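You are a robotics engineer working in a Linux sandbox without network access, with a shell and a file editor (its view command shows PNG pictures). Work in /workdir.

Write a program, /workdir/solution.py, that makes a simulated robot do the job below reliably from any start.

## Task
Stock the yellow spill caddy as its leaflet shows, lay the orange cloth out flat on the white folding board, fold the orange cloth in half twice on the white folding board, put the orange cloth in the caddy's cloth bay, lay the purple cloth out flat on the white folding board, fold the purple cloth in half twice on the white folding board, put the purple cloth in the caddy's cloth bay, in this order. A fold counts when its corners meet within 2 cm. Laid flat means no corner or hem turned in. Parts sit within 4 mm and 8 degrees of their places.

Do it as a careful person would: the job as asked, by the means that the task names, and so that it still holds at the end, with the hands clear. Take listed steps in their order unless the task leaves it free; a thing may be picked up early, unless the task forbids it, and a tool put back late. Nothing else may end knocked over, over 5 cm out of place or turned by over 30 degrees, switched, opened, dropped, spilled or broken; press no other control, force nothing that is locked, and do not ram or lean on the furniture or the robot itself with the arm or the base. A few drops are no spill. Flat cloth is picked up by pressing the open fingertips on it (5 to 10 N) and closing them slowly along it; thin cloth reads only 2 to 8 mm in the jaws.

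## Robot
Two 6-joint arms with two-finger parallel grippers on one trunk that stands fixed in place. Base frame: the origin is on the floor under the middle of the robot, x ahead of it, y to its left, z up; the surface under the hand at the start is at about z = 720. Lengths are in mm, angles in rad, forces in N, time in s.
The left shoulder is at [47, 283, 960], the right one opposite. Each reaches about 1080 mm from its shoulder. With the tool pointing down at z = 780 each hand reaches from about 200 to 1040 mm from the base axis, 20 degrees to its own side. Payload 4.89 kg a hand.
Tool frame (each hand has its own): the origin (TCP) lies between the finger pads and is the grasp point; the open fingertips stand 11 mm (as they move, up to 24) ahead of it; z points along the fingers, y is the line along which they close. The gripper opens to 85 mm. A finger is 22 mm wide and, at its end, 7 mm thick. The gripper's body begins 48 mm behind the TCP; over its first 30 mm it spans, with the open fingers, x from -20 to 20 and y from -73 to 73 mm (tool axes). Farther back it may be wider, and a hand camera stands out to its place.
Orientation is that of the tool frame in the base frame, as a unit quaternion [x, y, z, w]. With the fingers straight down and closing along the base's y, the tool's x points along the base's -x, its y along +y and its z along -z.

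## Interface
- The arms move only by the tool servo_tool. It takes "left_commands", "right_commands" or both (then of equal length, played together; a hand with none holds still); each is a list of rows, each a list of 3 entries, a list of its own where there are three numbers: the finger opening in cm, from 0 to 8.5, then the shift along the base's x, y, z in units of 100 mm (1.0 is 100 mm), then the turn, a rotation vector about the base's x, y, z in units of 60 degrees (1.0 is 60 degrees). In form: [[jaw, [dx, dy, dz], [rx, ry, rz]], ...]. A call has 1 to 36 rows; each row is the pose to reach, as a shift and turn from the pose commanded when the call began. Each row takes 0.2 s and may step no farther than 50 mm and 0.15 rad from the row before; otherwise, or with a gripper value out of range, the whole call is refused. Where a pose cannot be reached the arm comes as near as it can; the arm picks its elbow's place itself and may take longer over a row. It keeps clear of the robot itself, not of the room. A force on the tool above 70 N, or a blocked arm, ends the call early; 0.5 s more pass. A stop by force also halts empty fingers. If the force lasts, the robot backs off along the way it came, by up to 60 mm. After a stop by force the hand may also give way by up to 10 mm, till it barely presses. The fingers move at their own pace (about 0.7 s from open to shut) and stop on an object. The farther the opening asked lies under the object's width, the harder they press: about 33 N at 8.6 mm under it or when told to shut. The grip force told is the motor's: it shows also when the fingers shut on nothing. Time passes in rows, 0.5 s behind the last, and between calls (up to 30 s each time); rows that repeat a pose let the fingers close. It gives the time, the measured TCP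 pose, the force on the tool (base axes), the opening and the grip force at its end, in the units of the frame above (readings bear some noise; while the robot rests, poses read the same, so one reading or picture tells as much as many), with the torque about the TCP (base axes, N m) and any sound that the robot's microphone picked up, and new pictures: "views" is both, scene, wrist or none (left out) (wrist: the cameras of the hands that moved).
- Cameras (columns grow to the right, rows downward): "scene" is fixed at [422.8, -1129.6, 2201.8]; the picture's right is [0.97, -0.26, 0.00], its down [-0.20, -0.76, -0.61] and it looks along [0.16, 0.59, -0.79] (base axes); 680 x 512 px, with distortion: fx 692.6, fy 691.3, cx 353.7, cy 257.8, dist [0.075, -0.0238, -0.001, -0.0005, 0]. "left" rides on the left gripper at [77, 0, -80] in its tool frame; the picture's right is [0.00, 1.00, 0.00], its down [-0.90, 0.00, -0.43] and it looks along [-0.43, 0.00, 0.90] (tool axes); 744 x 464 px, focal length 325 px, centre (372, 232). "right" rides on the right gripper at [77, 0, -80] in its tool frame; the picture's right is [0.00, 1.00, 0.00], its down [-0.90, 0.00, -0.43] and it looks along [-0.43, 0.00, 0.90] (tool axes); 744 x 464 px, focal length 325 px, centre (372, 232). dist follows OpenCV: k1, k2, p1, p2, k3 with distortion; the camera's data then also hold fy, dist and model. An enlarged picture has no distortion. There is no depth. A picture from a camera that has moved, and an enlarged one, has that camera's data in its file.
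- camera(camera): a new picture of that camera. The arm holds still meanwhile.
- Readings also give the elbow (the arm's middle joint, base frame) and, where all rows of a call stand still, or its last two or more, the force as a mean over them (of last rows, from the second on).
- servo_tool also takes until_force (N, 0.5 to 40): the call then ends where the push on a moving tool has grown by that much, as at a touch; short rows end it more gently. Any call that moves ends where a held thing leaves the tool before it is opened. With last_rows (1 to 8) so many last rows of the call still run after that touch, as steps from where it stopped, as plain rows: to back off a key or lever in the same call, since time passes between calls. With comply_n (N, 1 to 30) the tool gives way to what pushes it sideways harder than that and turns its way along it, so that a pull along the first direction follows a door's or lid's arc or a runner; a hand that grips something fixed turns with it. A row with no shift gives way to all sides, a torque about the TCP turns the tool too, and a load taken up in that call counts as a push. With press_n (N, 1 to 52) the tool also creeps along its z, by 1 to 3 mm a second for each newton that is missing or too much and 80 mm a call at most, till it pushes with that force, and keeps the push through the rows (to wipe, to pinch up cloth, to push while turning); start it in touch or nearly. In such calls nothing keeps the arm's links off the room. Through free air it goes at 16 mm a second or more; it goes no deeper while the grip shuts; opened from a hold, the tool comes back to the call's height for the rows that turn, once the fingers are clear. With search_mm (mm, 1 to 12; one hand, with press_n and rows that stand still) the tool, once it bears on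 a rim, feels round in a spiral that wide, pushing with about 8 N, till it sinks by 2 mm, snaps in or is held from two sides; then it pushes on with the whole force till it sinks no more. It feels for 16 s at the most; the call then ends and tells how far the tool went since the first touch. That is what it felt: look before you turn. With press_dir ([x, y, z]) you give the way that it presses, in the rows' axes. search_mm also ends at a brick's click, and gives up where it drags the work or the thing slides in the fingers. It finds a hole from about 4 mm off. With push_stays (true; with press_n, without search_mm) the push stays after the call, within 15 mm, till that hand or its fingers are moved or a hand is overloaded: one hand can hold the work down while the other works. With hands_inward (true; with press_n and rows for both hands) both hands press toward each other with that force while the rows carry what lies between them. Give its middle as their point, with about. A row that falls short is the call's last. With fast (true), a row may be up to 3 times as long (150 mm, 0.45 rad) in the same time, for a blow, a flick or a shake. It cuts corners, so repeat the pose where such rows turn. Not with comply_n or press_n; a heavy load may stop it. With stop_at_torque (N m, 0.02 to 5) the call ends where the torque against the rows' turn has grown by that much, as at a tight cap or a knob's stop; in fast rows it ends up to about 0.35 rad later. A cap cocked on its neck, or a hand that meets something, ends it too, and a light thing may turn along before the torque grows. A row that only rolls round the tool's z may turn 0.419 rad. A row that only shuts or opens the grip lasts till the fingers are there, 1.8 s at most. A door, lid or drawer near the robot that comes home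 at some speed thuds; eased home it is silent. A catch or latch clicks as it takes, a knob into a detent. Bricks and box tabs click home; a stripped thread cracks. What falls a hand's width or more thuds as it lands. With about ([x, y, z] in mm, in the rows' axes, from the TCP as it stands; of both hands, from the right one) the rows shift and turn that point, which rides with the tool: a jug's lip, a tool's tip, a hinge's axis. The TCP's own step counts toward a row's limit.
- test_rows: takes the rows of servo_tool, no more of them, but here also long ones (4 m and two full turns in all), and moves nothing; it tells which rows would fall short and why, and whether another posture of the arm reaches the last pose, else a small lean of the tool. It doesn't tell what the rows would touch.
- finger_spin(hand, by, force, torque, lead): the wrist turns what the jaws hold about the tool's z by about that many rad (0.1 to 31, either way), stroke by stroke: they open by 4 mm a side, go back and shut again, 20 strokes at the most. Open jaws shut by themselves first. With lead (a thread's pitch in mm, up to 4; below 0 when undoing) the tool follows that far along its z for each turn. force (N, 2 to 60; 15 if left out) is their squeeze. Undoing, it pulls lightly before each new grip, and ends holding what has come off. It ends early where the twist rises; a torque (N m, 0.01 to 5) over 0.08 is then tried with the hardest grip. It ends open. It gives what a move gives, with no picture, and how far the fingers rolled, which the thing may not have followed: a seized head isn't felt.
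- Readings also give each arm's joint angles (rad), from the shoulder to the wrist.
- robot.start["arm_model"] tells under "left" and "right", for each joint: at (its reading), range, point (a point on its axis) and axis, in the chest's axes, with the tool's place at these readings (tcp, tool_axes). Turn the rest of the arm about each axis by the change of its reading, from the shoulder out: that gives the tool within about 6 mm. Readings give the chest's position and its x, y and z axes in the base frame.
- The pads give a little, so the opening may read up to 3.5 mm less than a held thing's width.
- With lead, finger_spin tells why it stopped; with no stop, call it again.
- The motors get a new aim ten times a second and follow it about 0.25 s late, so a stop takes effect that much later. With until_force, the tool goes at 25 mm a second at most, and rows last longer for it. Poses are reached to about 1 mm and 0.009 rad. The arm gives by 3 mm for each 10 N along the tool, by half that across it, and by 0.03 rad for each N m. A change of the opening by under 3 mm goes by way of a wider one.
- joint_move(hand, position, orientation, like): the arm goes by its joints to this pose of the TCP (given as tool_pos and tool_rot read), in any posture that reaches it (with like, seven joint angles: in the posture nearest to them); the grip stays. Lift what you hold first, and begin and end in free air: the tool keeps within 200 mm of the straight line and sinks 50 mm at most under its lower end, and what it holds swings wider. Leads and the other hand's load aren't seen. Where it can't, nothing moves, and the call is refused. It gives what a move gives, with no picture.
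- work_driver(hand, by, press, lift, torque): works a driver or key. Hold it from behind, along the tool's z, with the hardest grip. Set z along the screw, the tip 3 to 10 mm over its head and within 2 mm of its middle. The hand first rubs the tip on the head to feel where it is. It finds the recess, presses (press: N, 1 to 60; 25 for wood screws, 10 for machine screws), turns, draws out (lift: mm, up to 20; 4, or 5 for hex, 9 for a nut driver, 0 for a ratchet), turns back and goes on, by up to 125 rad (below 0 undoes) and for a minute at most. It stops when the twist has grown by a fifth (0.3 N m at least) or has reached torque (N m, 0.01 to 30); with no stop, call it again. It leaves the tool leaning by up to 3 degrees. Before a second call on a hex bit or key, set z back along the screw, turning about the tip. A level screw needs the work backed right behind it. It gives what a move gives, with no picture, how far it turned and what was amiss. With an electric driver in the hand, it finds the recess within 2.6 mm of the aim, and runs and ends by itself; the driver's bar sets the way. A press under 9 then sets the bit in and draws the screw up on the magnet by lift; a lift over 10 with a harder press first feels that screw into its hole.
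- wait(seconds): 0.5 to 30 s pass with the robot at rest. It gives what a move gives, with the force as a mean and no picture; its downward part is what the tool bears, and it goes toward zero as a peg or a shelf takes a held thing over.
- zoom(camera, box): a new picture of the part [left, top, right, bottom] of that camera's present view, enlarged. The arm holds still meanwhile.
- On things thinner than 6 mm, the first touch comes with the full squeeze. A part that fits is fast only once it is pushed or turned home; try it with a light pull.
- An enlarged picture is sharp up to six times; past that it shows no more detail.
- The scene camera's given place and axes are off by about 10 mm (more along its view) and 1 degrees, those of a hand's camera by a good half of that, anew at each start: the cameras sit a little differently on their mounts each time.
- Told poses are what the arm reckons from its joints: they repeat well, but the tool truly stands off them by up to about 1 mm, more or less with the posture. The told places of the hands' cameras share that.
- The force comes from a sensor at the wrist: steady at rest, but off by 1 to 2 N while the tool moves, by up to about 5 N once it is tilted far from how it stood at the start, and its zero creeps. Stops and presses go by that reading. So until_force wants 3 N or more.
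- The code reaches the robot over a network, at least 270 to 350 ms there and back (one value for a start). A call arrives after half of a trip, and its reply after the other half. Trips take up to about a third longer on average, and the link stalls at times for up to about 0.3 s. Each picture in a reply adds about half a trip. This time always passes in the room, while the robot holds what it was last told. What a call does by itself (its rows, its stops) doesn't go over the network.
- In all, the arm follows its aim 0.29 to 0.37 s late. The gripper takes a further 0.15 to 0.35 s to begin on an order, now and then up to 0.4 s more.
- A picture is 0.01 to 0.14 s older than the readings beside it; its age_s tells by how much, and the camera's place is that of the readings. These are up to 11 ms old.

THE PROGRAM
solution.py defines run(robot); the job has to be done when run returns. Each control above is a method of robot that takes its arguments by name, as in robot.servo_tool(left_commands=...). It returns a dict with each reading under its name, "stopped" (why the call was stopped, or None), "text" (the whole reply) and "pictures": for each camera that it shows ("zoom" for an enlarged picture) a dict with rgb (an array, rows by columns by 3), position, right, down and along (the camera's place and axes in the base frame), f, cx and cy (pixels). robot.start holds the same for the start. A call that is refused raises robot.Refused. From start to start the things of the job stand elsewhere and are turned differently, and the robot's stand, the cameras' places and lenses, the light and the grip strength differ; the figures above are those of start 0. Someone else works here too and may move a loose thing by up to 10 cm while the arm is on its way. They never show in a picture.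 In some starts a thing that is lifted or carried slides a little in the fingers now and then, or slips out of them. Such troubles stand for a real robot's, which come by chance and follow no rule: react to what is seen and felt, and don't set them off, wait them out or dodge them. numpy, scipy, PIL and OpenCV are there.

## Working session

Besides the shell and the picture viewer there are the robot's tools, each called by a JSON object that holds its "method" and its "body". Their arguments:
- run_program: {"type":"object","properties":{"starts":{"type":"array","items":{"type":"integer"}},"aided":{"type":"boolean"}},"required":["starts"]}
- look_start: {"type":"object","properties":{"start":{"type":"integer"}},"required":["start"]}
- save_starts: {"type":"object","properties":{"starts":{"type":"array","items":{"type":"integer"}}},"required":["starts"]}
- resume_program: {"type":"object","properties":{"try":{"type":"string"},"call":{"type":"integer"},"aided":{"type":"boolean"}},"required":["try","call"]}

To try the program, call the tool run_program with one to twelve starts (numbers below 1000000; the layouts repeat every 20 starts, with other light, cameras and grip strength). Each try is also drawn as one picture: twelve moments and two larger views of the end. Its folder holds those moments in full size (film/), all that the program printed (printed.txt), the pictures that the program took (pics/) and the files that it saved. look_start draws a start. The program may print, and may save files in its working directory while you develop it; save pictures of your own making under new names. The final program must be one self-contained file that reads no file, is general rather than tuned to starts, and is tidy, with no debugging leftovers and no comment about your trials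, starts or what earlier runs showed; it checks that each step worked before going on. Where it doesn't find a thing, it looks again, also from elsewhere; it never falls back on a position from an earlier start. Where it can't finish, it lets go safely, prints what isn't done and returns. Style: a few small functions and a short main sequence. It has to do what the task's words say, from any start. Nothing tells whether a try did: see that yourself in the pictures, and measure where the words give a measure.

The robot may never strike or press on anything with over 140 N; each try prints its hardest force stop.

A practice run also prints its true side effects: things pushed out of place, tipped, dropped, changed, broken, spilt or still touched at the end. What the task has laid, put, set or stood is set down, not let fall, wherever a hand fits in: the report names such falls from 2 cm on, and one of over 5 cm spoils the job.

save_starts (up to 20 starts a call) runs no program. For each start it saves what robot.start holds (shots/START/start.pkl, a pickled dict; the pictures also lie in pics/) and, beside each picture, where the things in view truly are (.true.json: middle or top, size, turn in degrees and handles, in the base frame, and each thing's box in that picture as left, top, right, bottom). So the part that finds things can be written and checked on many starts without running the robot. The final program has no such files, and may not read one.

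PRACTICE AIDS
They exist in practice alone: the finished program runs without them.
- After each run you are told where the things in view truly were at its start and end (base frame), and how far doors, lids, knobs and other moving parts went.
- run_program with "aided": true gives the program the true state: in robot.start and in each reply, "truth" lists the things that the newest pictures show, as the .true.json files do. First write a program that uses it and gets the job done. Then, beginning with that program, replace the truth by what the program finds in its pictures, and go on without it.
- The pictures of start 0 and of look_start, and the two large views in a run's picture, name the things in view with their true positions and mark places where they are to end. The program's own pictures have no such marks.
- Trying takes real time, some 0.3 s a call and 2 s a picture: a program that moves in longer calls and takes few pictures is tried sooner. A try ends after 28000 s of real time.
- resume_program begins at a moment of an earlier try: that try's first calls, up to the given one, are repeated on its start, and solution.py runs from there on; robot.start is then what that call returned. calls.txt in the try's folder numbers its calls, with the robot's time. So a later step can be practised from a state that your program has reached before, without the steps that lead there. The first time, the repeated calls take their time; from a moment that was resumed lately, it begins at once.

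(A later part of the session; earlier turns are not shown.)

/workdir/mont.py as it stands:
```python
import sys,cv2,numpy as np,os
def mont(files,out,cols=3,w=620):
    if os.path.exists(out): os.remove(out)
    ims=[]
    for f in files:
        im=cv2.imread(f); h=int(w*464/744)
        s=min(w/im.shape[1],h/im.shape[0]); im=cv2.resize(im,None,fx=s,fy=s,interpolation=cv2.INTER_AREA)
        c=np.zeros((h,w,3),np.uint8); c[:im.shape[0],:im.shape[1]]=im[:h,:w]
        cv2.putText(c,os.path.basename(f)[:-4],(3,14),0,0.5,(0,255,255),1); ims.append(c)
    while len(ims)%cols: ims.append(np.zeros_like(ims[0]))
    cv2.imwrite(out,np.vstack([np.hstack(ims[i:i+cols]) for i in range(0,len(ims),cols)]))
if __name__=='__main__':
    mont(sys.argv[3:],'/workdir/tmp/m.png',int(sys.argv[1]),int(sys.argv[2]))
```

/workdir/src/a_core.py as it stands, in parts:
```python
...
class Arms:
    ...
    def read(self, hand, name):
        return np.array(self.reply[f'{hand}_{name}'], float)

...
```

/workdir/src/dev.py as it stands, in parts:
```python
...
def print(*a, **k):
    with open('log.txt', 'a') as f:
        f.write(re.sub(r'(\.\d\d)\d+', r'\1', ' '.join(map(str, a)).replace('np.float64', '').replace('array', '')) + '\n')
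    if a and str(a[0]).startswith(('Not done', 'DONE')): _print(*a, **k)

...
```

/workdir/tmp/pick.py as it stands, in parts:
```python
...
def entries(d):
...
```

View /workdir/tmp/m.png

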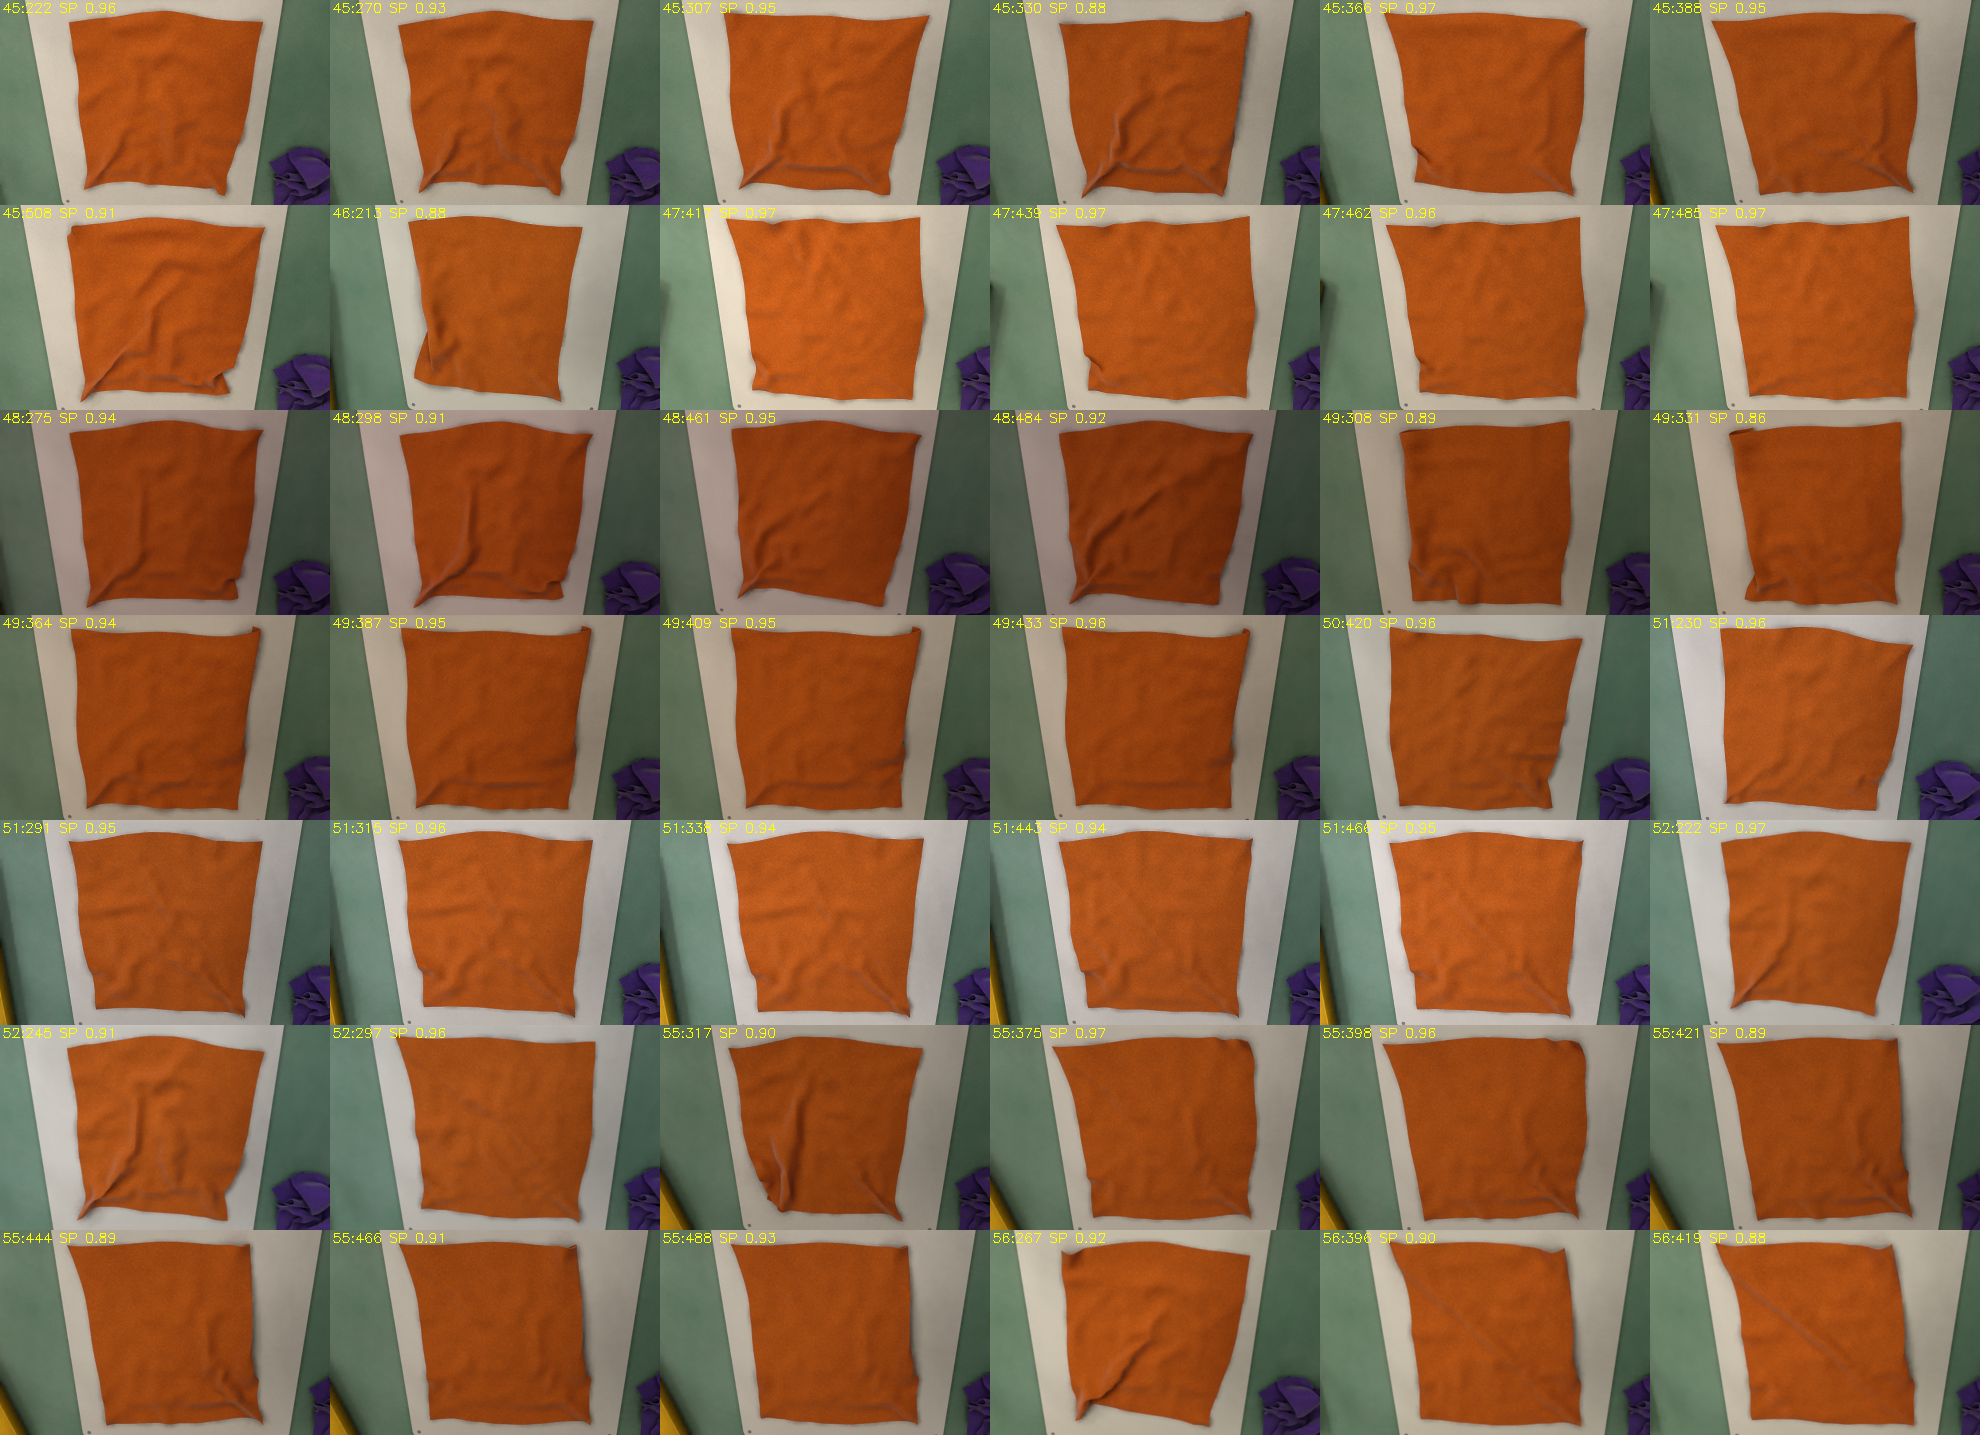

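```bash
cd /workdir && python3 - <<'E'
import sys,glob,os; sys.path.insert(0,'tmp')
from pick import entries
for d in sorted(glob.glob('runs/069_start*')):
    for e in entries(d):
        if e['m']=='SPREAD' and e['o']>0.85:
            nx=[l for l in e['L'][e['line']+1:e['line']+3] if 'flat?' in l]
            print(e['s'],os.path.basename(e['f'])[:3],e['o'],e['true'][:,2]-724,(nx[0][9:] if nx else 'none').replace('(','').replace(')','').replace(', ',' ').replace('  ',' '), 'OK' if 'rectangle' in e['L'][e['line']+2] else '')
E
```

```text
45 222 0.96 [8 9 5 0] 0.89 [273.6 259.9 273.8 273.6] 20.0 [96 0.8 51 1.3 39 11.1 87 1.6] OK
45 270 0.93 [14 10  4  0] 0.87 [271.1 257.6 271.5 274.9] 23.1 [93 1.6 24 7.1 42 10.6 88 1.2] 
45 307 0.95 [ 4  4 13  0] 0.87 [269.1 263.8 273.6 275. ] 11.9 [85 0.4 48 1.1 68 5.4 72 0.7] 
45 330 0.88 [ 0  4 20  4] 0.82 [274.3 247.8 267.7 258.6] 21.3 [86 0.7 24 2.4 101 0.5 71 1.4] 
45 366 0.97 [ 3  1 11  4] 0.90 [257.6 276.9 254.1 274.6] 13.5 [71 1.4 85 1.1 61 0.7 117 0.7] 
45 388 0.95 [ 3  1 15  4] 0.88 [273.1 267.9 255. 274.5] 14.5 [73 1.1 78 2.0 35 2.7 118 0.7] 
45 508 0.91 [16  7  6  6] 0.85 [280.9 267.2 248.9 262.5] 20.8 [109 2.5 26 4.4 72 3.3 92 0.1] 
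46 213 0.88 [7 0 0 0] 0.81 [246.4 271.9 274. 250.9] 26.9 [89 1.8 95 2.1 61 1.0 83 1.6] 
46 247 1.0 [9 0 0 0] 0.93 [276.6 268.7 279.4 272.7] 18.8 [93 1.7 49 0.9 81 2.1 90 1.2] OK
47 222 1.0 [3 1 5 0] 0.94 [273.8 269. 277.6 273. ] 13.4 [90 1.5 73 0.7 80 1.5 88 1.1] OK
47 417 0.97 [2 2 4 0] 0.89 [256.6 275.7 270.5 264.6] 13.3 [71 2.4 80 1.1 86 0.8 89 0.8] 
47 439 0.97 [2 0 7 0] 0.89 [252.2 273.8 270.4 266.9] 13.2 [73 1.8 93 1.0 77 1.0 88 1.8] 
47 462 0.96 [2 1 8 0] 0.90 [256.7 273.6 270. 269. ] 10.9 [71 2.2 95 0.7 81 0.9 89 1.0] 
47 485 0.97 [2 2 7 0] 0.91 [264.4 272.6 271.1 268. ] 10.6 [74 2.1 90 0.9 83 0.4 88 1.6] OK
48 275 0.94 [11  0  7  0] 0.89 [278.3 277. 257.7 270.3] 16.0 [85 2.5 43 3.3 74 4.8 82 1.4] 
48 298 0.91 [17  0  7  0] 0.85 [272.8 269.1 250.9 269.9] 20.0 [85 2.2 18 10.7 76 3.9 83 1.0] 
48 461 0.95 [14  3  8  0] 0.89 [270.3 266.2 274.9 269.9] 23.6 [88 2.5 32 0.3 81 2.7 88 1.0] 
48 484 0.92 [14  0  7  0] 0.86 [267.1 265.6 262.2 270.1] 21.6 [89 2.8 33 1.8 84 2.8 85 1.1] 
49 308 0.89 [0 0 5 6] 0.83 [262.6 255. 273.1 233.8] 8.8 [87 2.8 85 2.4 81 0.2 87 2.0] 
49 331 0.86 [ 2  0 11  7] 0.81 [260.6 265.3 271. 236.6] 22.9 [89 1.9 69 5.0 67 0.2 88 2.3] 
49 364 0.94 [ 0  0 10  2] 0.87 [275.1 262.2 277.2 262.1] 12.8 [80 2.6 67 0.6 83 1.3 60 5.4] 
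49 387 0.95 [0 0 9 3] 0.88 [274.4 262.9 270.2 259.6] 8.2 [79 3.2 71 0.5 84 1.5 58 6.7] 
49 409 0.95 [0 0 9 2] 0.88 [275.9 269.8 270.4 261.6] 13.4 [78 3.3 73 0.5 84 1.6 61 5.3] 
49 433 0.96 [0 0 4 2] 0.89 [276.7 270.9 269.7 260.2] 11.8 [81 1.6 82 0.2 83 2.1 69 2.1] OK
50 242 0.99 [4 2 5 5] 0.92 [273.7 270.5 268.8 272.7] 13.0 [96 0.3 71 0.6 77 1.3 86 1.1] OK
50 420 0.96 [ 2  0 14  1] 0.90 [278.2 269.7 263.2 269.3] 16.0 [81 2.9 81 1.6 71 3.3 74 2.2] OK
51 230 0.96 [0 0 8 0] 0.90 [272.4 266.7 256.5 268.7] 10.7 [87 2.3 76 2.8 87 1.4 87 0.6] 
51 291 0.95 [0 0 7 0] 0.88 [260.2 268.5 265.8 270.8] 11.6 [86 0.4 80 2.8 66 2.9 86 1.0] 
51 315 0.96 [0 0 7 0] 0.89 [257. 269.1 268.9 271.6] 11.8 [85 0.4 83 2.3 69 2.1 87 1.6] 
51 338 0.94 [0 0 7 0] 0.88 [258.3 270.1 266.9 272.9] 11.9 [86 0.4 81 2.4 61 3.0 84 2.0] 
51 443 0.94 [0 1 6 1] 0.89 [256.4 267.5 264.4 267.9] 12.2 [89 0.7 81 3.0 69 1.7 104 0.5] 
51 466 0.95 [0 1 6 0] 0.89 [256.4 270.7 261.5 267.8] 13.0 [89 0.6 84 2.5 70 1.3 105 1.0] 
51 490 0.98 [0 1 6 0] 0.91 [265.1 269. 262.2 267.8] 13.1 [91 0.4 88 1.1 64 2.1 105 0.9] OK
52 222 0.97 [10  8  4  0] 0.90 [269.8 264.4 280. 275.8] 22.2 [93 1.7 43 0.9 65 2.4 85 1.8] 
52 245 0.91 [15  0  5  0] 0.84 [267.4 262.1 259.9 274.3] 24.8 [93 1.6 7 31.5 70 3.3 86 1.4] 
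52 297 0.96 [4 4 9 0] 0.90 [261.1 277.7 269.7 274.3] 13.1 [73 0.2 76 1.9 67 1.8 91 1.8] OK
53 205 0.98 [0 0 8 1] 0.92 [257.9 273.9 273.1 275.6] 11.3 [88 0.5 84 1.7 71 2.1 79 2.6] 
53 241 1.0 [0 4 5 1] 0.93 [265.7 275.9 271.5 273.1] 9.2 [83 0.4 78 0.1 81 0.5 84 1.4] OK
53 427 0.98 [7 0 0 0] 0.92 [267.8 272.1 279.5 276.8] 15.6 [87 1.6 48 1.6 81 1.7 87 1.7] OK
54 233 0.99 [0 0 8 0] 0.93 [270.6 267.4 274.9 274.6] 9.8 [88 0.5 79 1.6 81 1.2 83 1.8] OK
54 438 1.0 [ 4  3 11  7] 0.95 [278.3 277.2 278.1 274. ] 7.8 [88 0.1 68 2.3 80 1.2 75 2.0] OK
55 317 0.9 [14  1  8  1] 0.84 [263.1 223. 273.8 276.3] 22.8 [83 0.3 122 0.4 27 5.8 85 1.2] 
55 353 0.99 [ 4  0 12 16] 0.91 [264.9 274.2 261.3 265.3] 12.5 [74 0.3 96 0.7 71 0.4 112 4.0] 
55 375 0.97 [ 3  5 13 15] 0.9 [260. 272.2 258.8 266.6] 12.2 [75 0.4 83 1.7 71 0.5 113 2.9] 
55 398 0.96 [ 3  5 15 16] 0.89 [270.4 266.2 256.5 269. ] 10.8 [74 0.6 86 0.8 59 0.7 112 3.5] 
55 421 0.89 [ 3  5 14  0] 0.83 [270.5 265.9 259.9 244.6] 9.3 [75 0.7 84 1.3 62 0.3 102 0.5] 
55 444 0.89 [ 3  5 15  0] 0.82 [270.1 266.4 257.3 244.7] 9.3 [75 0.2 84 1.0 53 0.8 103 0.4] 
55 466 0.91 [3 2 9 0] 0.84 [265.4 274.9 261.6 239.4] 11.5 [76 0.2 80 1.9 75 0.2 107 0.3] 
55 488 0.93 [3 0 7 0] 0.86 [263.3 274.6 264.4 242.3] 11.8 [74 0.4 90 1.1 76 0.5 104 0.3] 
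56 267 0.92 [ 3  2  1 13] 0.85 [260. 239.1 267.7 268.4] 32.0 [112 0.2 21 7.5 86 0.8 94 1.4] 
56 396 0.9 [ 9  0 10  0] 0.83 [263.8 275.5 261. 240. ] 16.3 [66 2.0 86 2.4 65 1.0 108 0.4] 
56 419 0.88 [9 0 7 0] 0.82 [261.2 275.7 263.1 239.4] 17.2 [64 2.1 82 2.4 80 1.0 108 0.4] 
56 443 0.88 [8 0 9 0] 0.82 [254.6 273.8 262.5 239.6] 14.9 [66 1.9 91 1.5 72 0.9 105 0.4] 
```

```bash
cd /workdir && for s in 46 47 50; do echo "== $s"; awk '/rectangle/{p=1} p{print} /FOLDED/{n++} n==2&&/== seen/{exit}' runs/069_start$s/log.txt | grep "true\|bitten t\|close\|landed t\|front\|FOLDED" | sed 's/F\[[^]]*\]//g; s/  */ /g; s/ open.*//; s/[()]//g' | cut -c1-110; done
```

```text
== 46
 front [650.5 -89.4 659.3 179.2]
 true [[841, -116, 729], [842, 156, 724], [566, 167, 714], [567, -107, 713]]
 front [ 564.7 -104.7 564.7 163.1]
 bitten t=454.9 l [555 144 733] w2.0 g22; r [555 -85 733] w2.0 g22; 
 true [[840, -117, 729], [842, 156, 724], [563, 165, 730], [563, -106, 730]]
 true [[851, -115, 732], [837, 156, 724], [804, 154, 802], [800, -117, 802]]
 close look [843.9 152.7] [[838.2, 152.2], -139, 85, 0.9]
 close look [ 841.1 -115. ] [[ 851.2, -112.6], 149, 60, 1.5]
 landed t=464.2 l [826 135 759] w2.0 g22; r [840 -95 758] w2.0 g22; 
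 true [[852, -115, 727], [839, 157, 724], [824, 156, 750], [838, -116, 751]]
 FOLDED
 true [[851, -116, 726], [839, 156, 724], [859, 156, 724], [857, -117, 728]]
 front [ 863.7 -119.7 720.9 -119.7]
 true [[568, -29, 720], [842, -15, 724], [842, -34, 724], [567, -35, 722]]
 front [567.9 -39.5 569.7 104.1]
 true [[566, -32, 717], [841, -15, 724], [841, -34, 724], [565, -37, 719]]
 front [567. -42.3 566.3 101.4]
 bitten t=538.1 l [554 88 734] w8.4 g17; r [554 -30 733] w2.4 g22; 
 true [[565, -31, 729], [837, -12, 724], [838, -31, 724], [562, -35, 731]]
 true [[801, -22, 804], [836, -14, 724], [836, -33, 724], [802, -26, 805]]
 close look [850.2 110. ] [[848.6, 110.1], -137, 85, 2.6]
 close look [841.9 -34. ] [[836.1, -34.9], 133, 87, 1.3]
 landed t=547.2 l [837 97 762] w3.3 g5; r [825 -22 762] w2.4 g22; 
 true [[822, -23, 753], [835, -14, 724], [832, -34, 724], [823, -26, 753]]
 FOLDED
 true [[847, -26, 730], [838, -14, 724], [832, -34, 724], [852, -30, 725]]
== 47
 front [655.5 -87. 663.3 181.9]
 true [[841, -116, 727], [842, 155, 725], [563, 167, 721], [570, -107, 710]]
 front [ 565.2 -103.5 565.6 163.7]
 bitten t=412.4 l [556 144 734] w2.0 g30; r [555 -85 733] w1.7 g30; 
 true [[840, -116, 727], [842, 156, 725], [561, 164, 731], [570, -108, 727]]
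 true [[847, -115, 727], [839, 156, 725], [803, 153, 804], [798, -119, 795]]
 close look [843. 152.4] [[839.8, 154.2], -141, 82, 0.8]
 true [[847, -115, 727], [839, 156, 725], [803, 153, 804], [797, -119, 795]]
 close look [ 838.8 -114.6] [[ 846.8, -112.9], 145, 74, 0.3]
 landed t=421.9 l [828 135 759] w2.0 g30; r [834 -94 758] w1.7 g30; 
 true [[847, -115, 726], [832, 158, 724], [826, 155, 753], [831, -118, 743]]
 FOLDED
 true [[848, -115, 726], [832, 159, 724], [851, 156, 724], [846, -118, 728]]
 front [ 852.3 -119.4 710.8 -117.3]
 true [[571, -38, 720], [844, -16, 724], [842, -35, 724], [567, -37, 722]]
 front [568. -41.3 570.2 102. ]
 true [[569, -37, 718], [841, -13, 724], [840, -32, 724], [565, -36, 720]]
 front [565.9 -40.1 566. 101.9]
 bitten t=496.3 l [554 89 734] w2.9 g29; r [554 -27 733] w2.3 g30; 
 true [[568, -38, 727], [837, -7, 724], [836, -26, 724], [563, -36, 730]]
 true [[798, -29, 801], [838, -11, 724], [835, -30, 724], [800, -27, 804]]
 close look [847.2 111.2] [[847.7, 113.2], -136, 84, 2.8]
 close look [840. -31.] [[832.6, -30.4], 129, 98, 0.4]
 landed t=505.6 l [836 100 762] w2.3 g30; r [822 -18 763] w2.3 g30; 
 true [[818, -29, 749], [835, -8, 724], [829, -28, 724], [820, -26, 752]]
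 FOLDED
 true [[839, -31, 730], [839, -11, 724], [830, -30, 724], [848, -31, 724]]
== 50
 front [657.5 -97.4 655.6 172.8]
 true [[842, -116, 728], [839, 157, 725], [563, 166, 722], [564, -109, 720]]
 front [ 566.1 -103.5 568.9 166. ]
 true [[840, -114, 728], [835, 158, 725], [558, 164, 717], [564, -110, 719]]
 front [ 564.8 -105.2 564.7 163.9]
 bitten t=466.3 l [555 145 733] w1.9 g23; r [555 -86 733] w1.9 g23; 
 true [[840, -114, 729], [833, 159, 725], [557, 162, 732], [562, -108, 730]]
 true [[847, -113, 729], [830, 158, 725], [793, 154, 807], [798, -117, 803]]
 close look [833.4 156.5] [[829.5, 154.9], -137, 80, 0.4]
 close look [ 838.4 -112.8] [[ 846.1, -110.9], 144, 72, 1.1]
 landed t=475.8 l [818 138 758] w1.9 g23; r [834 -94 759] w1.9 g23; 
 true [[848, -112, 726], [843, 158, 724], [817, 154, 755], [832, -116, 751]]
 FOLDED
 true [[847, -113, 725], [842, 159, 724], [865, 155, 724], [851, -117, 726]]
 front [ 855.1 -118.9 711.3 -112.9]
 true [[571, -34, 720], [843, -16, 724], [840, -39, 724], [567, -38, 720]]
 front [565.6 -40.4 566.8 105. ]
 bitten t=526.2 l [554 93 734] w2.8 g23; r [554 -28 734] w2.5 g23; 
 true [[572, -34, 725], [842, -13, 724], [840, -37, 724], [565, -38, 729]]
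 true [[796, -32, 795], [842, -14, 724], [839, -37, 724], [798, -36, 800]]
 close look [851.2 106.8] [[846.1, 109.8], -137, 91, 1.8]
 close look [838.8 -38.7] [[837.5, -38.6], 131, 93, 1.3]
 landed t=535.4 l [834 96 762] w2.8 g22; r [827 -25 763] w2.5 g23; 
 true [[822, -32, 743], [842, -14, 724], [839, -37, 724], [824, -35, 748]]
 FOLDED
 true [[836, -35, 730], [842, -14, 724], [839, -38, 724], [847, -37, 729]]
```

```bash
cd /workdir && for s in 49 50 52 53 54; do python3 - $s <<'E'
import sys,numpy as np
L=open(f'/workdir/runs/069_start{sys.argv[1]}/log.txt').read().split('\n')
cad=[l for l in L if l.startswith('CADDY')][0]; print(sys.argv[1],cad[:60])
yaw=np.radians(float(cad.split('yaw=(')[1].split(')')[0])); c0=np.array(eval(cad.split('centre=(')[1].split(')')[0]))
for i,l in enumerate(L):
    if 'CARRY' in l:
        j=max(k for k in range(i) if 'bitten t' in L[k]); tag='pre'; k=0
        for m in L[j-4:i+14]:
            if 'bitten t' in m or 'in bay t' in m: print('  ',m.strip()[:70])
            if 'peek' in m: tag=m.split()[1]
            if m.strip().startswith('true'):
                t=np.array(eval(m.strip()[5:m.strip().index(']]')+2]),float)
                if tag not in('pre','bitten','hang'):
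                    d=t[:,:2]-c0; t[:,0]=d@[np.cos(yaw),np.sin(yaw)]; t[:,1]=d@[-np.sin(yaw),np.cos(yaw)]-31
                print('   %-6s'%tag,t.round().astype(int).tolist()); tag='end' if tag=='in' else tag
E
done; f=""; for s in 49 50 53 54; do for p in $(ls runs/069_start$s/pics/*_right.png | tail -1); do f="$f $p"; done; done; python3 mont.py 4 480 runs/069_start{49,50,53,54}/film/*11*.png 2>/dev/null; ls runs/069_start49/film
```

```text
49 CADDY Caddy(centre=([ 809.5, -415.4]), yaw=(-8.60)) 253.8
   pre    [[699, -39, 724], [710, -34, 725], [699, -36, 733], [696, -24, 724]]
   bitten t=1043.3 r [555  33 733] F[0 0 0] w8.4 g36;
   bitten [[693, -43, 724], [700, -40, 725], [688, -44, 732], [690, -28, 724]]
   hang   [[666, -26, 746], [671, -29, 749], [665, -38, 767], [655, 0, 757]]
   over   [[147, -21, 747], [159, -27, 751], [175, -61, 766], [161, -9, 757]]
   wall   [[157, -58, 734], [167, -29, 753], [175, -76, 747], [144, -2, 728]]
   down   [[161, -61, 732], [157, -57, 733], [141, -83, 735], [146, -9, 725]]
   in bay t=1060.2 r [ 834 -388  762] F[2 0 3] w3.3 g35;
   in     [[148, -62, 725], [145, -70, 725], [127, -83, 730], [133, -7, 725]]
50 CADDY Caddy(centre=([ 860.2, -396.7]), yaw=(2.99)) 250.4
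   pre    [[704, -32, 724], [702, -35, 724], [697, -35, 726], [702, -18, 724]]
   bitten t=1016.3 r [555  32 733] F[ 0  2 -1] w4.0 g23;
   bitten [[702, -32, 724], [698, -36, 724], [689, -37, 725], [699, -18, 724]]
   hang   [[664, -27, 748], [673, -29, 753], [678, -34, 766], [664, -17, 753]]
   over   [[166, -33, 751], [180, -44, 752], [191, -60, 771], [177, -28, 751]]
   wall   [[166, -45, 752], [189, -58, 733], [184, -61, 742], [175, -43, 735]]
   down   [[161, -61, 725], [163, -59, 729], [157, -62, 729], [153, -49, 725]]
   in bay t=1032.6 r [ 880 -365  763] F[3 1 1] w4.0 g22;
   in     [[144, -62, 725], [145, -60, 729], [138, -63, 728], [140, -52, 725]]
52 CADDY Caddy(centre=([ 830.1, -416.7]), yaw=(-6.80)) 256.2
   pre    [[712, -51, 737], [707, -26, 727], [681, -36, 724], [681, -40, 726]]
   bitten t=731.5 r [555  26 733] F[ 3 -3  2] w3.5 g40;
   bitten [[709, -51, 737], [704, -26, 727], [678, -36, 724], [678, -40, 726]]
   hang   [[681, -53, 738], [685, -29, 747], [668, -33, 774], [670, -42, 777]]
   over   [[155, -69, 744], [189, -54, 752], [169, -57, 776], [170, -67, 781]]
   wall   [[173, -80, 721], [183, -56, 725], [135, -59, 743], [141, -63, 744]]
   down   [[163, -83, 755], [159, -58, 753], [128, -63, 725], [132, -65, 727]]
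   in bay t=748.4 r [ 854 -389  763] F[ 1 -2  3] w3.5 g40;
   in     [[158, -84, 726], [155, -58, 730], [117, -63, 725], [121, -64, 727]]
   end    [[158, -84, 725], [155, -58, 729], [116, -63, 725], [120, -64, 727]]
53 CADDY Caddy(centre=([ 789.6, -414.1]), yaw=(-2.20)) 253.4
   pre    [[711, -38, 728], [694, -39, 731], [693, -43, 727], [693, -38, 729]]
   bitten t=606.1 r [555  32 733] F[ 0 -1  3] w3.8 g29;
   bitten [[709, -36, 728], [691, -38, 731], [690, -41, 727], [690, -37, 730]]
   hang   [[681, -39, 746], [686, -36, 758], [673, -33, 757], [677, -37, 761]]
   over   [[188, -65, 749], [193, -68, 764], [180, -51, 754], [186, -68, 765]]
   wall   [[188, -66, 723], [187, -67, 737], [176, -45, 742], [177, -68, 738]]
   down   [[164, -75, 729], [156, -72, 735], [145, -72, 730], [149, -72, 731]]
   in bay t=622.5 r [ 814 -385  762] F[2 0 2] w3.8 g29;
   in     [[153, -70, 731], [143, -69, 736], [135, -71, 729], [136, -70, 731]]
   end    [[153, -70, 730], [143, -69, 736], [135, -71, 729], [136, -70, 731]]
   pre    [[690, -42, 733], [692, -28, 724], [694, -42, 724], [704, -38, 727]]
   bitten t=995.2 r [556  30 734] F[0 0 3] w3.5 g29;
   bitten [[686, -43, 733], [689, -28, 724], [691, -43, 724], [700, -38, 727]]
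   hang   [[682, -37, 769], [655, -15, 759], [656, -28, 758], [682, -33, 754]]
   over   [[-163, -68, 767], [-192, -40, 758], [-192, -55, 757], [-171, -60, 751]]
   wall   [[-129, -73, 734], [-187, -25, 749], [-180, -42, 739], [-137, -67, 725]]
   down   [[-119, -70, 725], [-158, -46, 745], [-153, -63, 726], [-135, -64, 725]]
   in bay t=1011.3 r [ 772 -384  763] F[0 0 5] w3.5 g29;
   in     [[-118, -68, 725], [-139, -48, 735], [-135, -67, 726], [-134, -62, 725]]
54 CADDY Caddy(centre=([ 784.2, -415.1]), yaw=(-6.80)) 303.6
   pre    [[685, -28, 724], [686, -31, 725], [698, -33, 728], [686, -26, 735]]
   bitten t=566.7 r [556  34 733] F[3 0 0] w3.2 g40;
   bitten [[683, -28, 724], [683, -31, 726], [695, -32, 729], [680, -27, 735]]
   hang   [[648, -22, 771], [660, -28, 772], [675, -21, 752], [677, -23, 775]]
   over   [[168, -52, 769], [181, -60, 772], [204, -55, 756], [198, -56, 778]]
   wall   [[120, -55, 735], [130, -59, 737], [183, -59, 731], [172, -61, 750]]
   down   [[115, -58, 725], [126, -63, 728], [162, -67, 729], [143, -64, 731]]
   in bay t=583.2 r [ 809 -388  762] F[1 0 1] w3.2 g40;
   in     [[115, -58, 725], [120, -65, 729], [147, -64, 727], [125, -62, 739]]
   end    [[115, -58, 725], [119, -65, 729], [147, -65, 726], [125, -62, 737]]
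   pre    [[694, -36, 730], [705, -36, 726], [702, -34, 731], [691, -26, 724]]
   bitten t=1042.5 r [556  33 734] F[ 3 -1  1] w3.5 g41;
   bitten [[689, -37, 729], [700, -36, 724], [685, -44, 730], [687, -26, 724]]
   hang   [[663, -27, 760], [671, -21, 742], [673, -28, 758], [655, -11, 765]]
   over   [[-177, -61, 759], [-172, -54, 740], [-168, -62, 756], [-187, -43, 763]]
   wall   [[-175, -60, 741], [-189, -42, 741], [-132, -63, 725], [-176, -43, 745]]
   down   [[-149, -71, 725], [-160, -58, 737], [-109, -61, 727], [-149, -57, 732]]
   in bay t=1058.7 r [ 768 -383  762] F[-3  0  3] w3.5 g41;
   in     [[-134, -64, 725], [-153, -49, 730], [-109, -61, 726], [-133, -49, 732]]
00_0s.png
01_42s.png
02_81s.png
03_123s.png
04_180s.png
05_251s.png
06_355s.png
07_503s.png
08_690s.png
09_815s.png
10_957s.png
11_1071s.png
```

```bash
cd /workdir && ls && wc -l src/*.py && cat build.sh res.sh && cat src/a_core.py
```

```text
__pycache__
build.sh
last.sh
lastlog.sh
lib0.py
lib1.py
mont.py
mounts.py
off.py
old
pics
res.sh
runs
short.sh
shots
smoke.py
solution.py
src
start0
tmp
  253 src/a_core.py
   67 src/b_calib.py
  208 src/c_parts.py
  287 src/d_stock.py
   36 src/dev.py
  118 src/e_sight.py
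  287 src/f_cloth.py
  183 src/g_fold.py
 1439 total
#!/bin/bash
# build.sh: sources + dev helpers + the run() given on stdin
cd /workdir; cat src/[a-y]_*.py src/dev.py - > solution.py; python3 -m py_compile solution.py
#!/bin/bash
# res.sh calfile cloth_index < body
(echo; echo "def run(robot):"; echo "    arms = Arms(robot); board = np.array([785., 30]); cloth = CLOTHS[$2]; DEBUG['cloth'] = cloth.name"; cat tmp/$1; cat -) | ./build.sh
"""Stock the spill caddy, then flatten, fold and stow the orange and the purple cloth.

Lengths are in mm and angles in degrees, in the robot's base frame.
"""
from collections import namedtuple
from itertools import combinations, permutations, product

import cv2
import numpy as np
from scipy.ndimage import gaussian_filter1d, minimum_filter1d
from scipy.optimize import least_squares
from scipy.spatial.transform import Rotation as Rot

HANDS = ('left', 'right')
SIDE = {'left': 1, 'right': -1}
SHOULDER = {hand: np.array([60.0, 420 * SIDE[hand], 960]) for hand in HANDS}
TABLE_Z = 720.0
TABLE_EDGE = 580.0
BOARD_Z = 723.0
BOARD_SIZE = 360.0
DOT_RADIUS = 237.5
SAFE_Z = 875.0
UP = np.array([0.0, 0.0, 1.0])
CAMERA_AT = np.array([77.0, 0.0, -80.0])
CAMERA_ALONG = np.array([-0.43, 0.0, 0.903])


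class Failed(Exception):
    """A step did not do what it should."""


# ---------------------------------------------------------------- geometry

def unit(v):
    return np.asarray(v, float) / np.linalg.norm(v)


def heading(v):
    return np.degrees(np.arctan2(v[1], v[0]))


def toward(angle):
    return np.array([np.cos(np.radians(angle)), np.sin(np.radians(angle))])


def wrap(angle, period=360):
    return (angle + period / 2) % period - period / 2


def ramp(value, zero, one):
    return np.clip((value - zero) / (one - zero), 0, 1)


def at(xy, z):
    return np.array([xy[0], xy[1], z], float)


def spin(angle):
    return Rot.from_euler('z', angle, degrees=True)


def ori(yaw=0.0, lean=0.0):
    """Fingers down, the camera behind them as seen along yaw, the tips leaning ahead by lean."""
    return spin(yaw) * Rot.from_euler('y', 180 - lean, degrees=True)


def tip_length(jaw):
    """How far the fingertips stand ahead of the TCP at this opening."""
    return float(np.interp(jaw, [10, 25, 40, 60, 72, 85], [24, 23.7, 22.3, 18.5, 15.2, 10.7]))


def posture(hand, pos, rot):
    """How far the arm is stretched at this pose, and how far its last joint is rolled."""
    axis = rot.apply(UP)
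    wrist = np.asarray(pos) - 242 * axis - SHOULDER[hand]
    offset = np.degrees(np.arcsin(min(1, 134 / np.linalg.norm(wrist[:2]))))
    out = at(toward(heading(wrist) + SIDE[hand] * offset), 0)
    link = unit(np.cross(axis, np.cross(UP, out)))
    end = wrist - 100 * link
    return np.hypot(end @ out, end[2]), heading(-rot.inv().apply(link))


def in_reach(hand, pos, rot):
    stretch, roll = posture(hand, pos, rot)
    return stretch < 803 and abs(roll) < 171


def drawn_in(hand, pos, rot):
    """This position, or the nearest one toward the shoulder that does not overstretch the arm."""
    inward = at(unit(SHOULDER[hand][:2] - pos[:2]), 0)
    return next(p for p in pos + np.arange(0, 600, 3)[:, None] * inward if posture(hand, p, rot)[0] < 806)


def turn_of(hand, pos, rot):
    """The tool's swing from straight down and its yaw, counted so that it never passes the wrist's stop."""
    swing = Rot.align_vectors([rot.apply(UP)], [-UP])[0]
    pan = heading(pos - SHOULDER[hand]) + 10 * SIDE[hand]
    yaw = pan + wrap(heading((swing.inv() * rot).apply([-1, 0, 0])) - pan)
    return np.r_[swing.as_rotvec(degrees=True)[:2], yaw]


# ---------------------------------------------------------------- pictures

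class View:
    """A hand camera's picture, with its mount error and colour cast taken out."""

    def __init__(self, picture, mount=np.zeros(6), gain=np.ones(3)):
        told = np.array([picture['right'], picture['down'], picture['along']], float).T
        self.picture = picture
        self.centre = np.asarray(picture['position']) + told @ mount[:3]
        self.axes = told @ Rot.from_rotvec(mount[3:], degrees=True).as_matrix()
        self.lens = np.array([[picture['f'], 0, picture['cx'] - 0.5],
                              [0, picture['f'], picture['cy'] - 0.5], [0, 0, 1]])
        self.gain = gain

    def pixel(self, points):
        p = (np.asarray(points, float) - self.centre) @ self.axes @ self.lens.T
        return p[..., :2] / np.maximum(p[..., 2:], 1e-6)

    def point(self, pixels, z):
        """Where the rays through these pixels meet the level z."""
        pixels = np.asarray(pixels, float)
        rays = np.insert(pixels, 2, 1, axis=-1) @ np.linalg.inv(self.lens).T @ self.axes.T
        return self.centre + rays * (z - self.centre[2]) / rays[..., 2:]

    def shows(self, pixels):
        """Which pixels of a whole picture are inside it and clear of the open fingers."""
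        col, row = np.abs(pixels[..., 0] - 372), pixels[..., 1]
        return (col < 370) & (row > 1) & (row < np.where(col > 75, 265 + np.maximum(col - 190, 0) * 0.5, 430))

    def sample(self, points):
        """Colours (0 to 1, the board near 0.8) at a grid of points; black outside the picture."""
        px = self.pixel(points).astype(np.float32)
        rgb = cv2.remap(self.picture['rgb'].astype(np.float32), px[..., 0], px[..., 1], cv2.INTER_LINEAR)
        return rgb * (self.gain / 255).astype(np.float32)


class Plan:
    """A view redrawn from straight above on the level z; columns run along x, rows along y."""

    def __init__(self, view, centre, half, z, scale=1.0):
        self.scale = scale
        self.origin = np.asarray(centre[:2], float) - half
        steps = np.arange(0, 2 * half, scale)
        x, y = np.meshgrid(self.origin[0] + steps, self.origin[1] + steps)
        self.rgb = view.sample(np.dstack([x, y, np.full_like(x, z)]))

    def xy(self, pixels):
        return self.origin + np.asarray(pixels, float) * self.scale

    def px(self, xy):
        return (np.asarray(xy, float)[..., :2] - self.origin) / self.scale


def disc(radius):
    size = 2 * int(round(radius)) + 1
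    return cv2.getStructuringElement(cv2.MORPH_ELLIPSE, (size, size))


def outlines(mask):
    """Outer contours of a mask, the largest first."""
    found = cv2.findContours(mask.astype(np.uint8), cv2.RETR_EXTERNAL, cv2.CHAIN_APPROX_NONE)[0]
    return [c[:, 0] for c in sorted(found, key=cv2.contourArea, reverse=True)]


# ---------------------------------------------------------------- arms

class Arms:
    """Moves the hands to absolute poses and keeps the newest readings."""

    def __init__(self, robot):
        self.robot = robot
        self.note(robot.start)
        self.jaw = {h: 0.0 if self.read(h, 'finger_force') > 8 else min(85.0, self.width(h)) for h in HANDS}
        self.mount = {h: np.zeros(6) for h in HANDS}
        self.gain = {h: np.ones(3) for h in HANDS}

    def note(self, reply):
        self.reply = reply
        self.pos = {h: self.read(h, 'tool_pos') for h in HANDS}
        self.rot = {h: Rot.from_quat(self.read(h, 'tool_rot')) for h in HANDS}

    def read(self, hand, name):
        return np.array(self.reply[f'{hand}_{name}'], float)

    def width(self, hand):
        return float(self.read(hand, 'grip_width'))

    def play(self, paths, **options):
        """Plays one list of (position, rotation, opening) a hand; tells whether a touch ended it."""
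        for first in range(0, len(next(iter(paths.values()))), 36):
            rows = {h: path[first:first + 36] for h, path in paths.items()}
            commands = {f'{h}_commands': [[jaw / 10, ((pos - self.pos[h]) / 100).tolist(),
                                           ((rot * self.rot[h].inv()).as_rotvec(degrees=True) / 60).tolist()]
                                          for pos, rot, jaw in rows[h]] for h in rows}
            self.note(self.robot.servo_tool(**commands, **options))
            self.jaw.update({h: rows[h][-1][2] for h in rows})
            if 'out of reach' in self.reply['text']:
                raise Failed('a pose was out of reach')
            if self.reply['stopped']:
                if 'until_force' in options or 'search_mm' in options:
                    return True
                raise Failed(f"a move was stopped ({self.reply['stopped']})")
        return False

    def go(self, goals, step=40, hold=0, **options):
        """Moves through the goals: one (position, rotation, opening) a hand, or a list; None keeps."""
        goals = {h: g if isinstance(g, list) else [g] for h, g in goals.items()}
        paths = {h: [(self.pos[h], self.rot[h], self.jaw[h])] for h in goals}
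        for leg in zip(*goals.values()):
            starts, changes, jaws = {}, {}, {}
            for h, goal in zip(goals, leg):
                pos, rot, jaws[h] = (old if new is None else new for old, new in zip(paths[h][-1], goal))
                starts[h] = np.r_[paths[h][-1][0], turn_of(h, *paths[h][-1][:2])]
                changes[h] = np.r_[pos, turn_of(h, np.asarray(pos), rot)] - starts[h]
            count = 1 + int(max(max(np.linalg.norm(c[:3]) / step, np.linalg.norm(c[3:]) / 7) for c in changes.values()))
            for h in goals:
                for state in starts[h] + np.arange(1, count + 1)[:, None] / count * changes[h]:
                    rot = Rot.from_rotvec([*state[3:5], 0], degrees=True) * ori(state[5])
                    paths[h].append((drawn_in(h, state[:3], rot), rot, jaws[h]))
        return self.play({h: path[1:] + path[-1:] * hold for h, path in paths.items()}, **options)

    def look(self, hand, box=None):
        if box is None:
            picture = self.robot.camera(camera=hand)['pictures'][hand]
        else:
            picture = self.robot.zoom(camera=hand, box=[int(b) for b in box])['pictures']['zoom']
        return View(picture, self.mount[hand], self.gain[hand])


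def look_at(arms, hand, target, distance, yaw, lean, sight=CAMERA_ALONG):
    """Takes a picture with the target on this line of sight, leaning outward if need be; an empty hand opens for it."""
    hinge = at(toward(heading(target - SHOULDER[hand]) - 90), 0)
    for more in range(0, 40, 4):
        rot = Rot.from_rotvec(more * hinge, degrees=True) * ori(yaw, lean)
        pos = np.asarray(target) - rot.apply(CAMERA_AT + distance * sight)
        if in_reach(hand, pos, rot):
            break
    arms.go({hand: (at(pos, max(pos[2], SAFE_Z)), rot, 85 if arms.jaw[hand] else 0)}, hold=1)
    return arms.look(hand)


def park(arms, *hands):
    """Takes the hands straight up and then out of the way."""
    arms.go({h: [(at(arms.pos[h], max(arms.pos[h][2], SAFE_Z + 20)), None, None),
                 ([600, 400 * SIDE[h], 980], ori(), 85)] for h in hands})


def make_way(arms, hand):
    """Parks the other hand, unless it is out of this one's way already."""
    other = HANDS[hand == 'left']
    if arms.pos[other][1] * SIDE[other] < 380 or arms.pos[other][0] > 620:
        park(arms, other)
```

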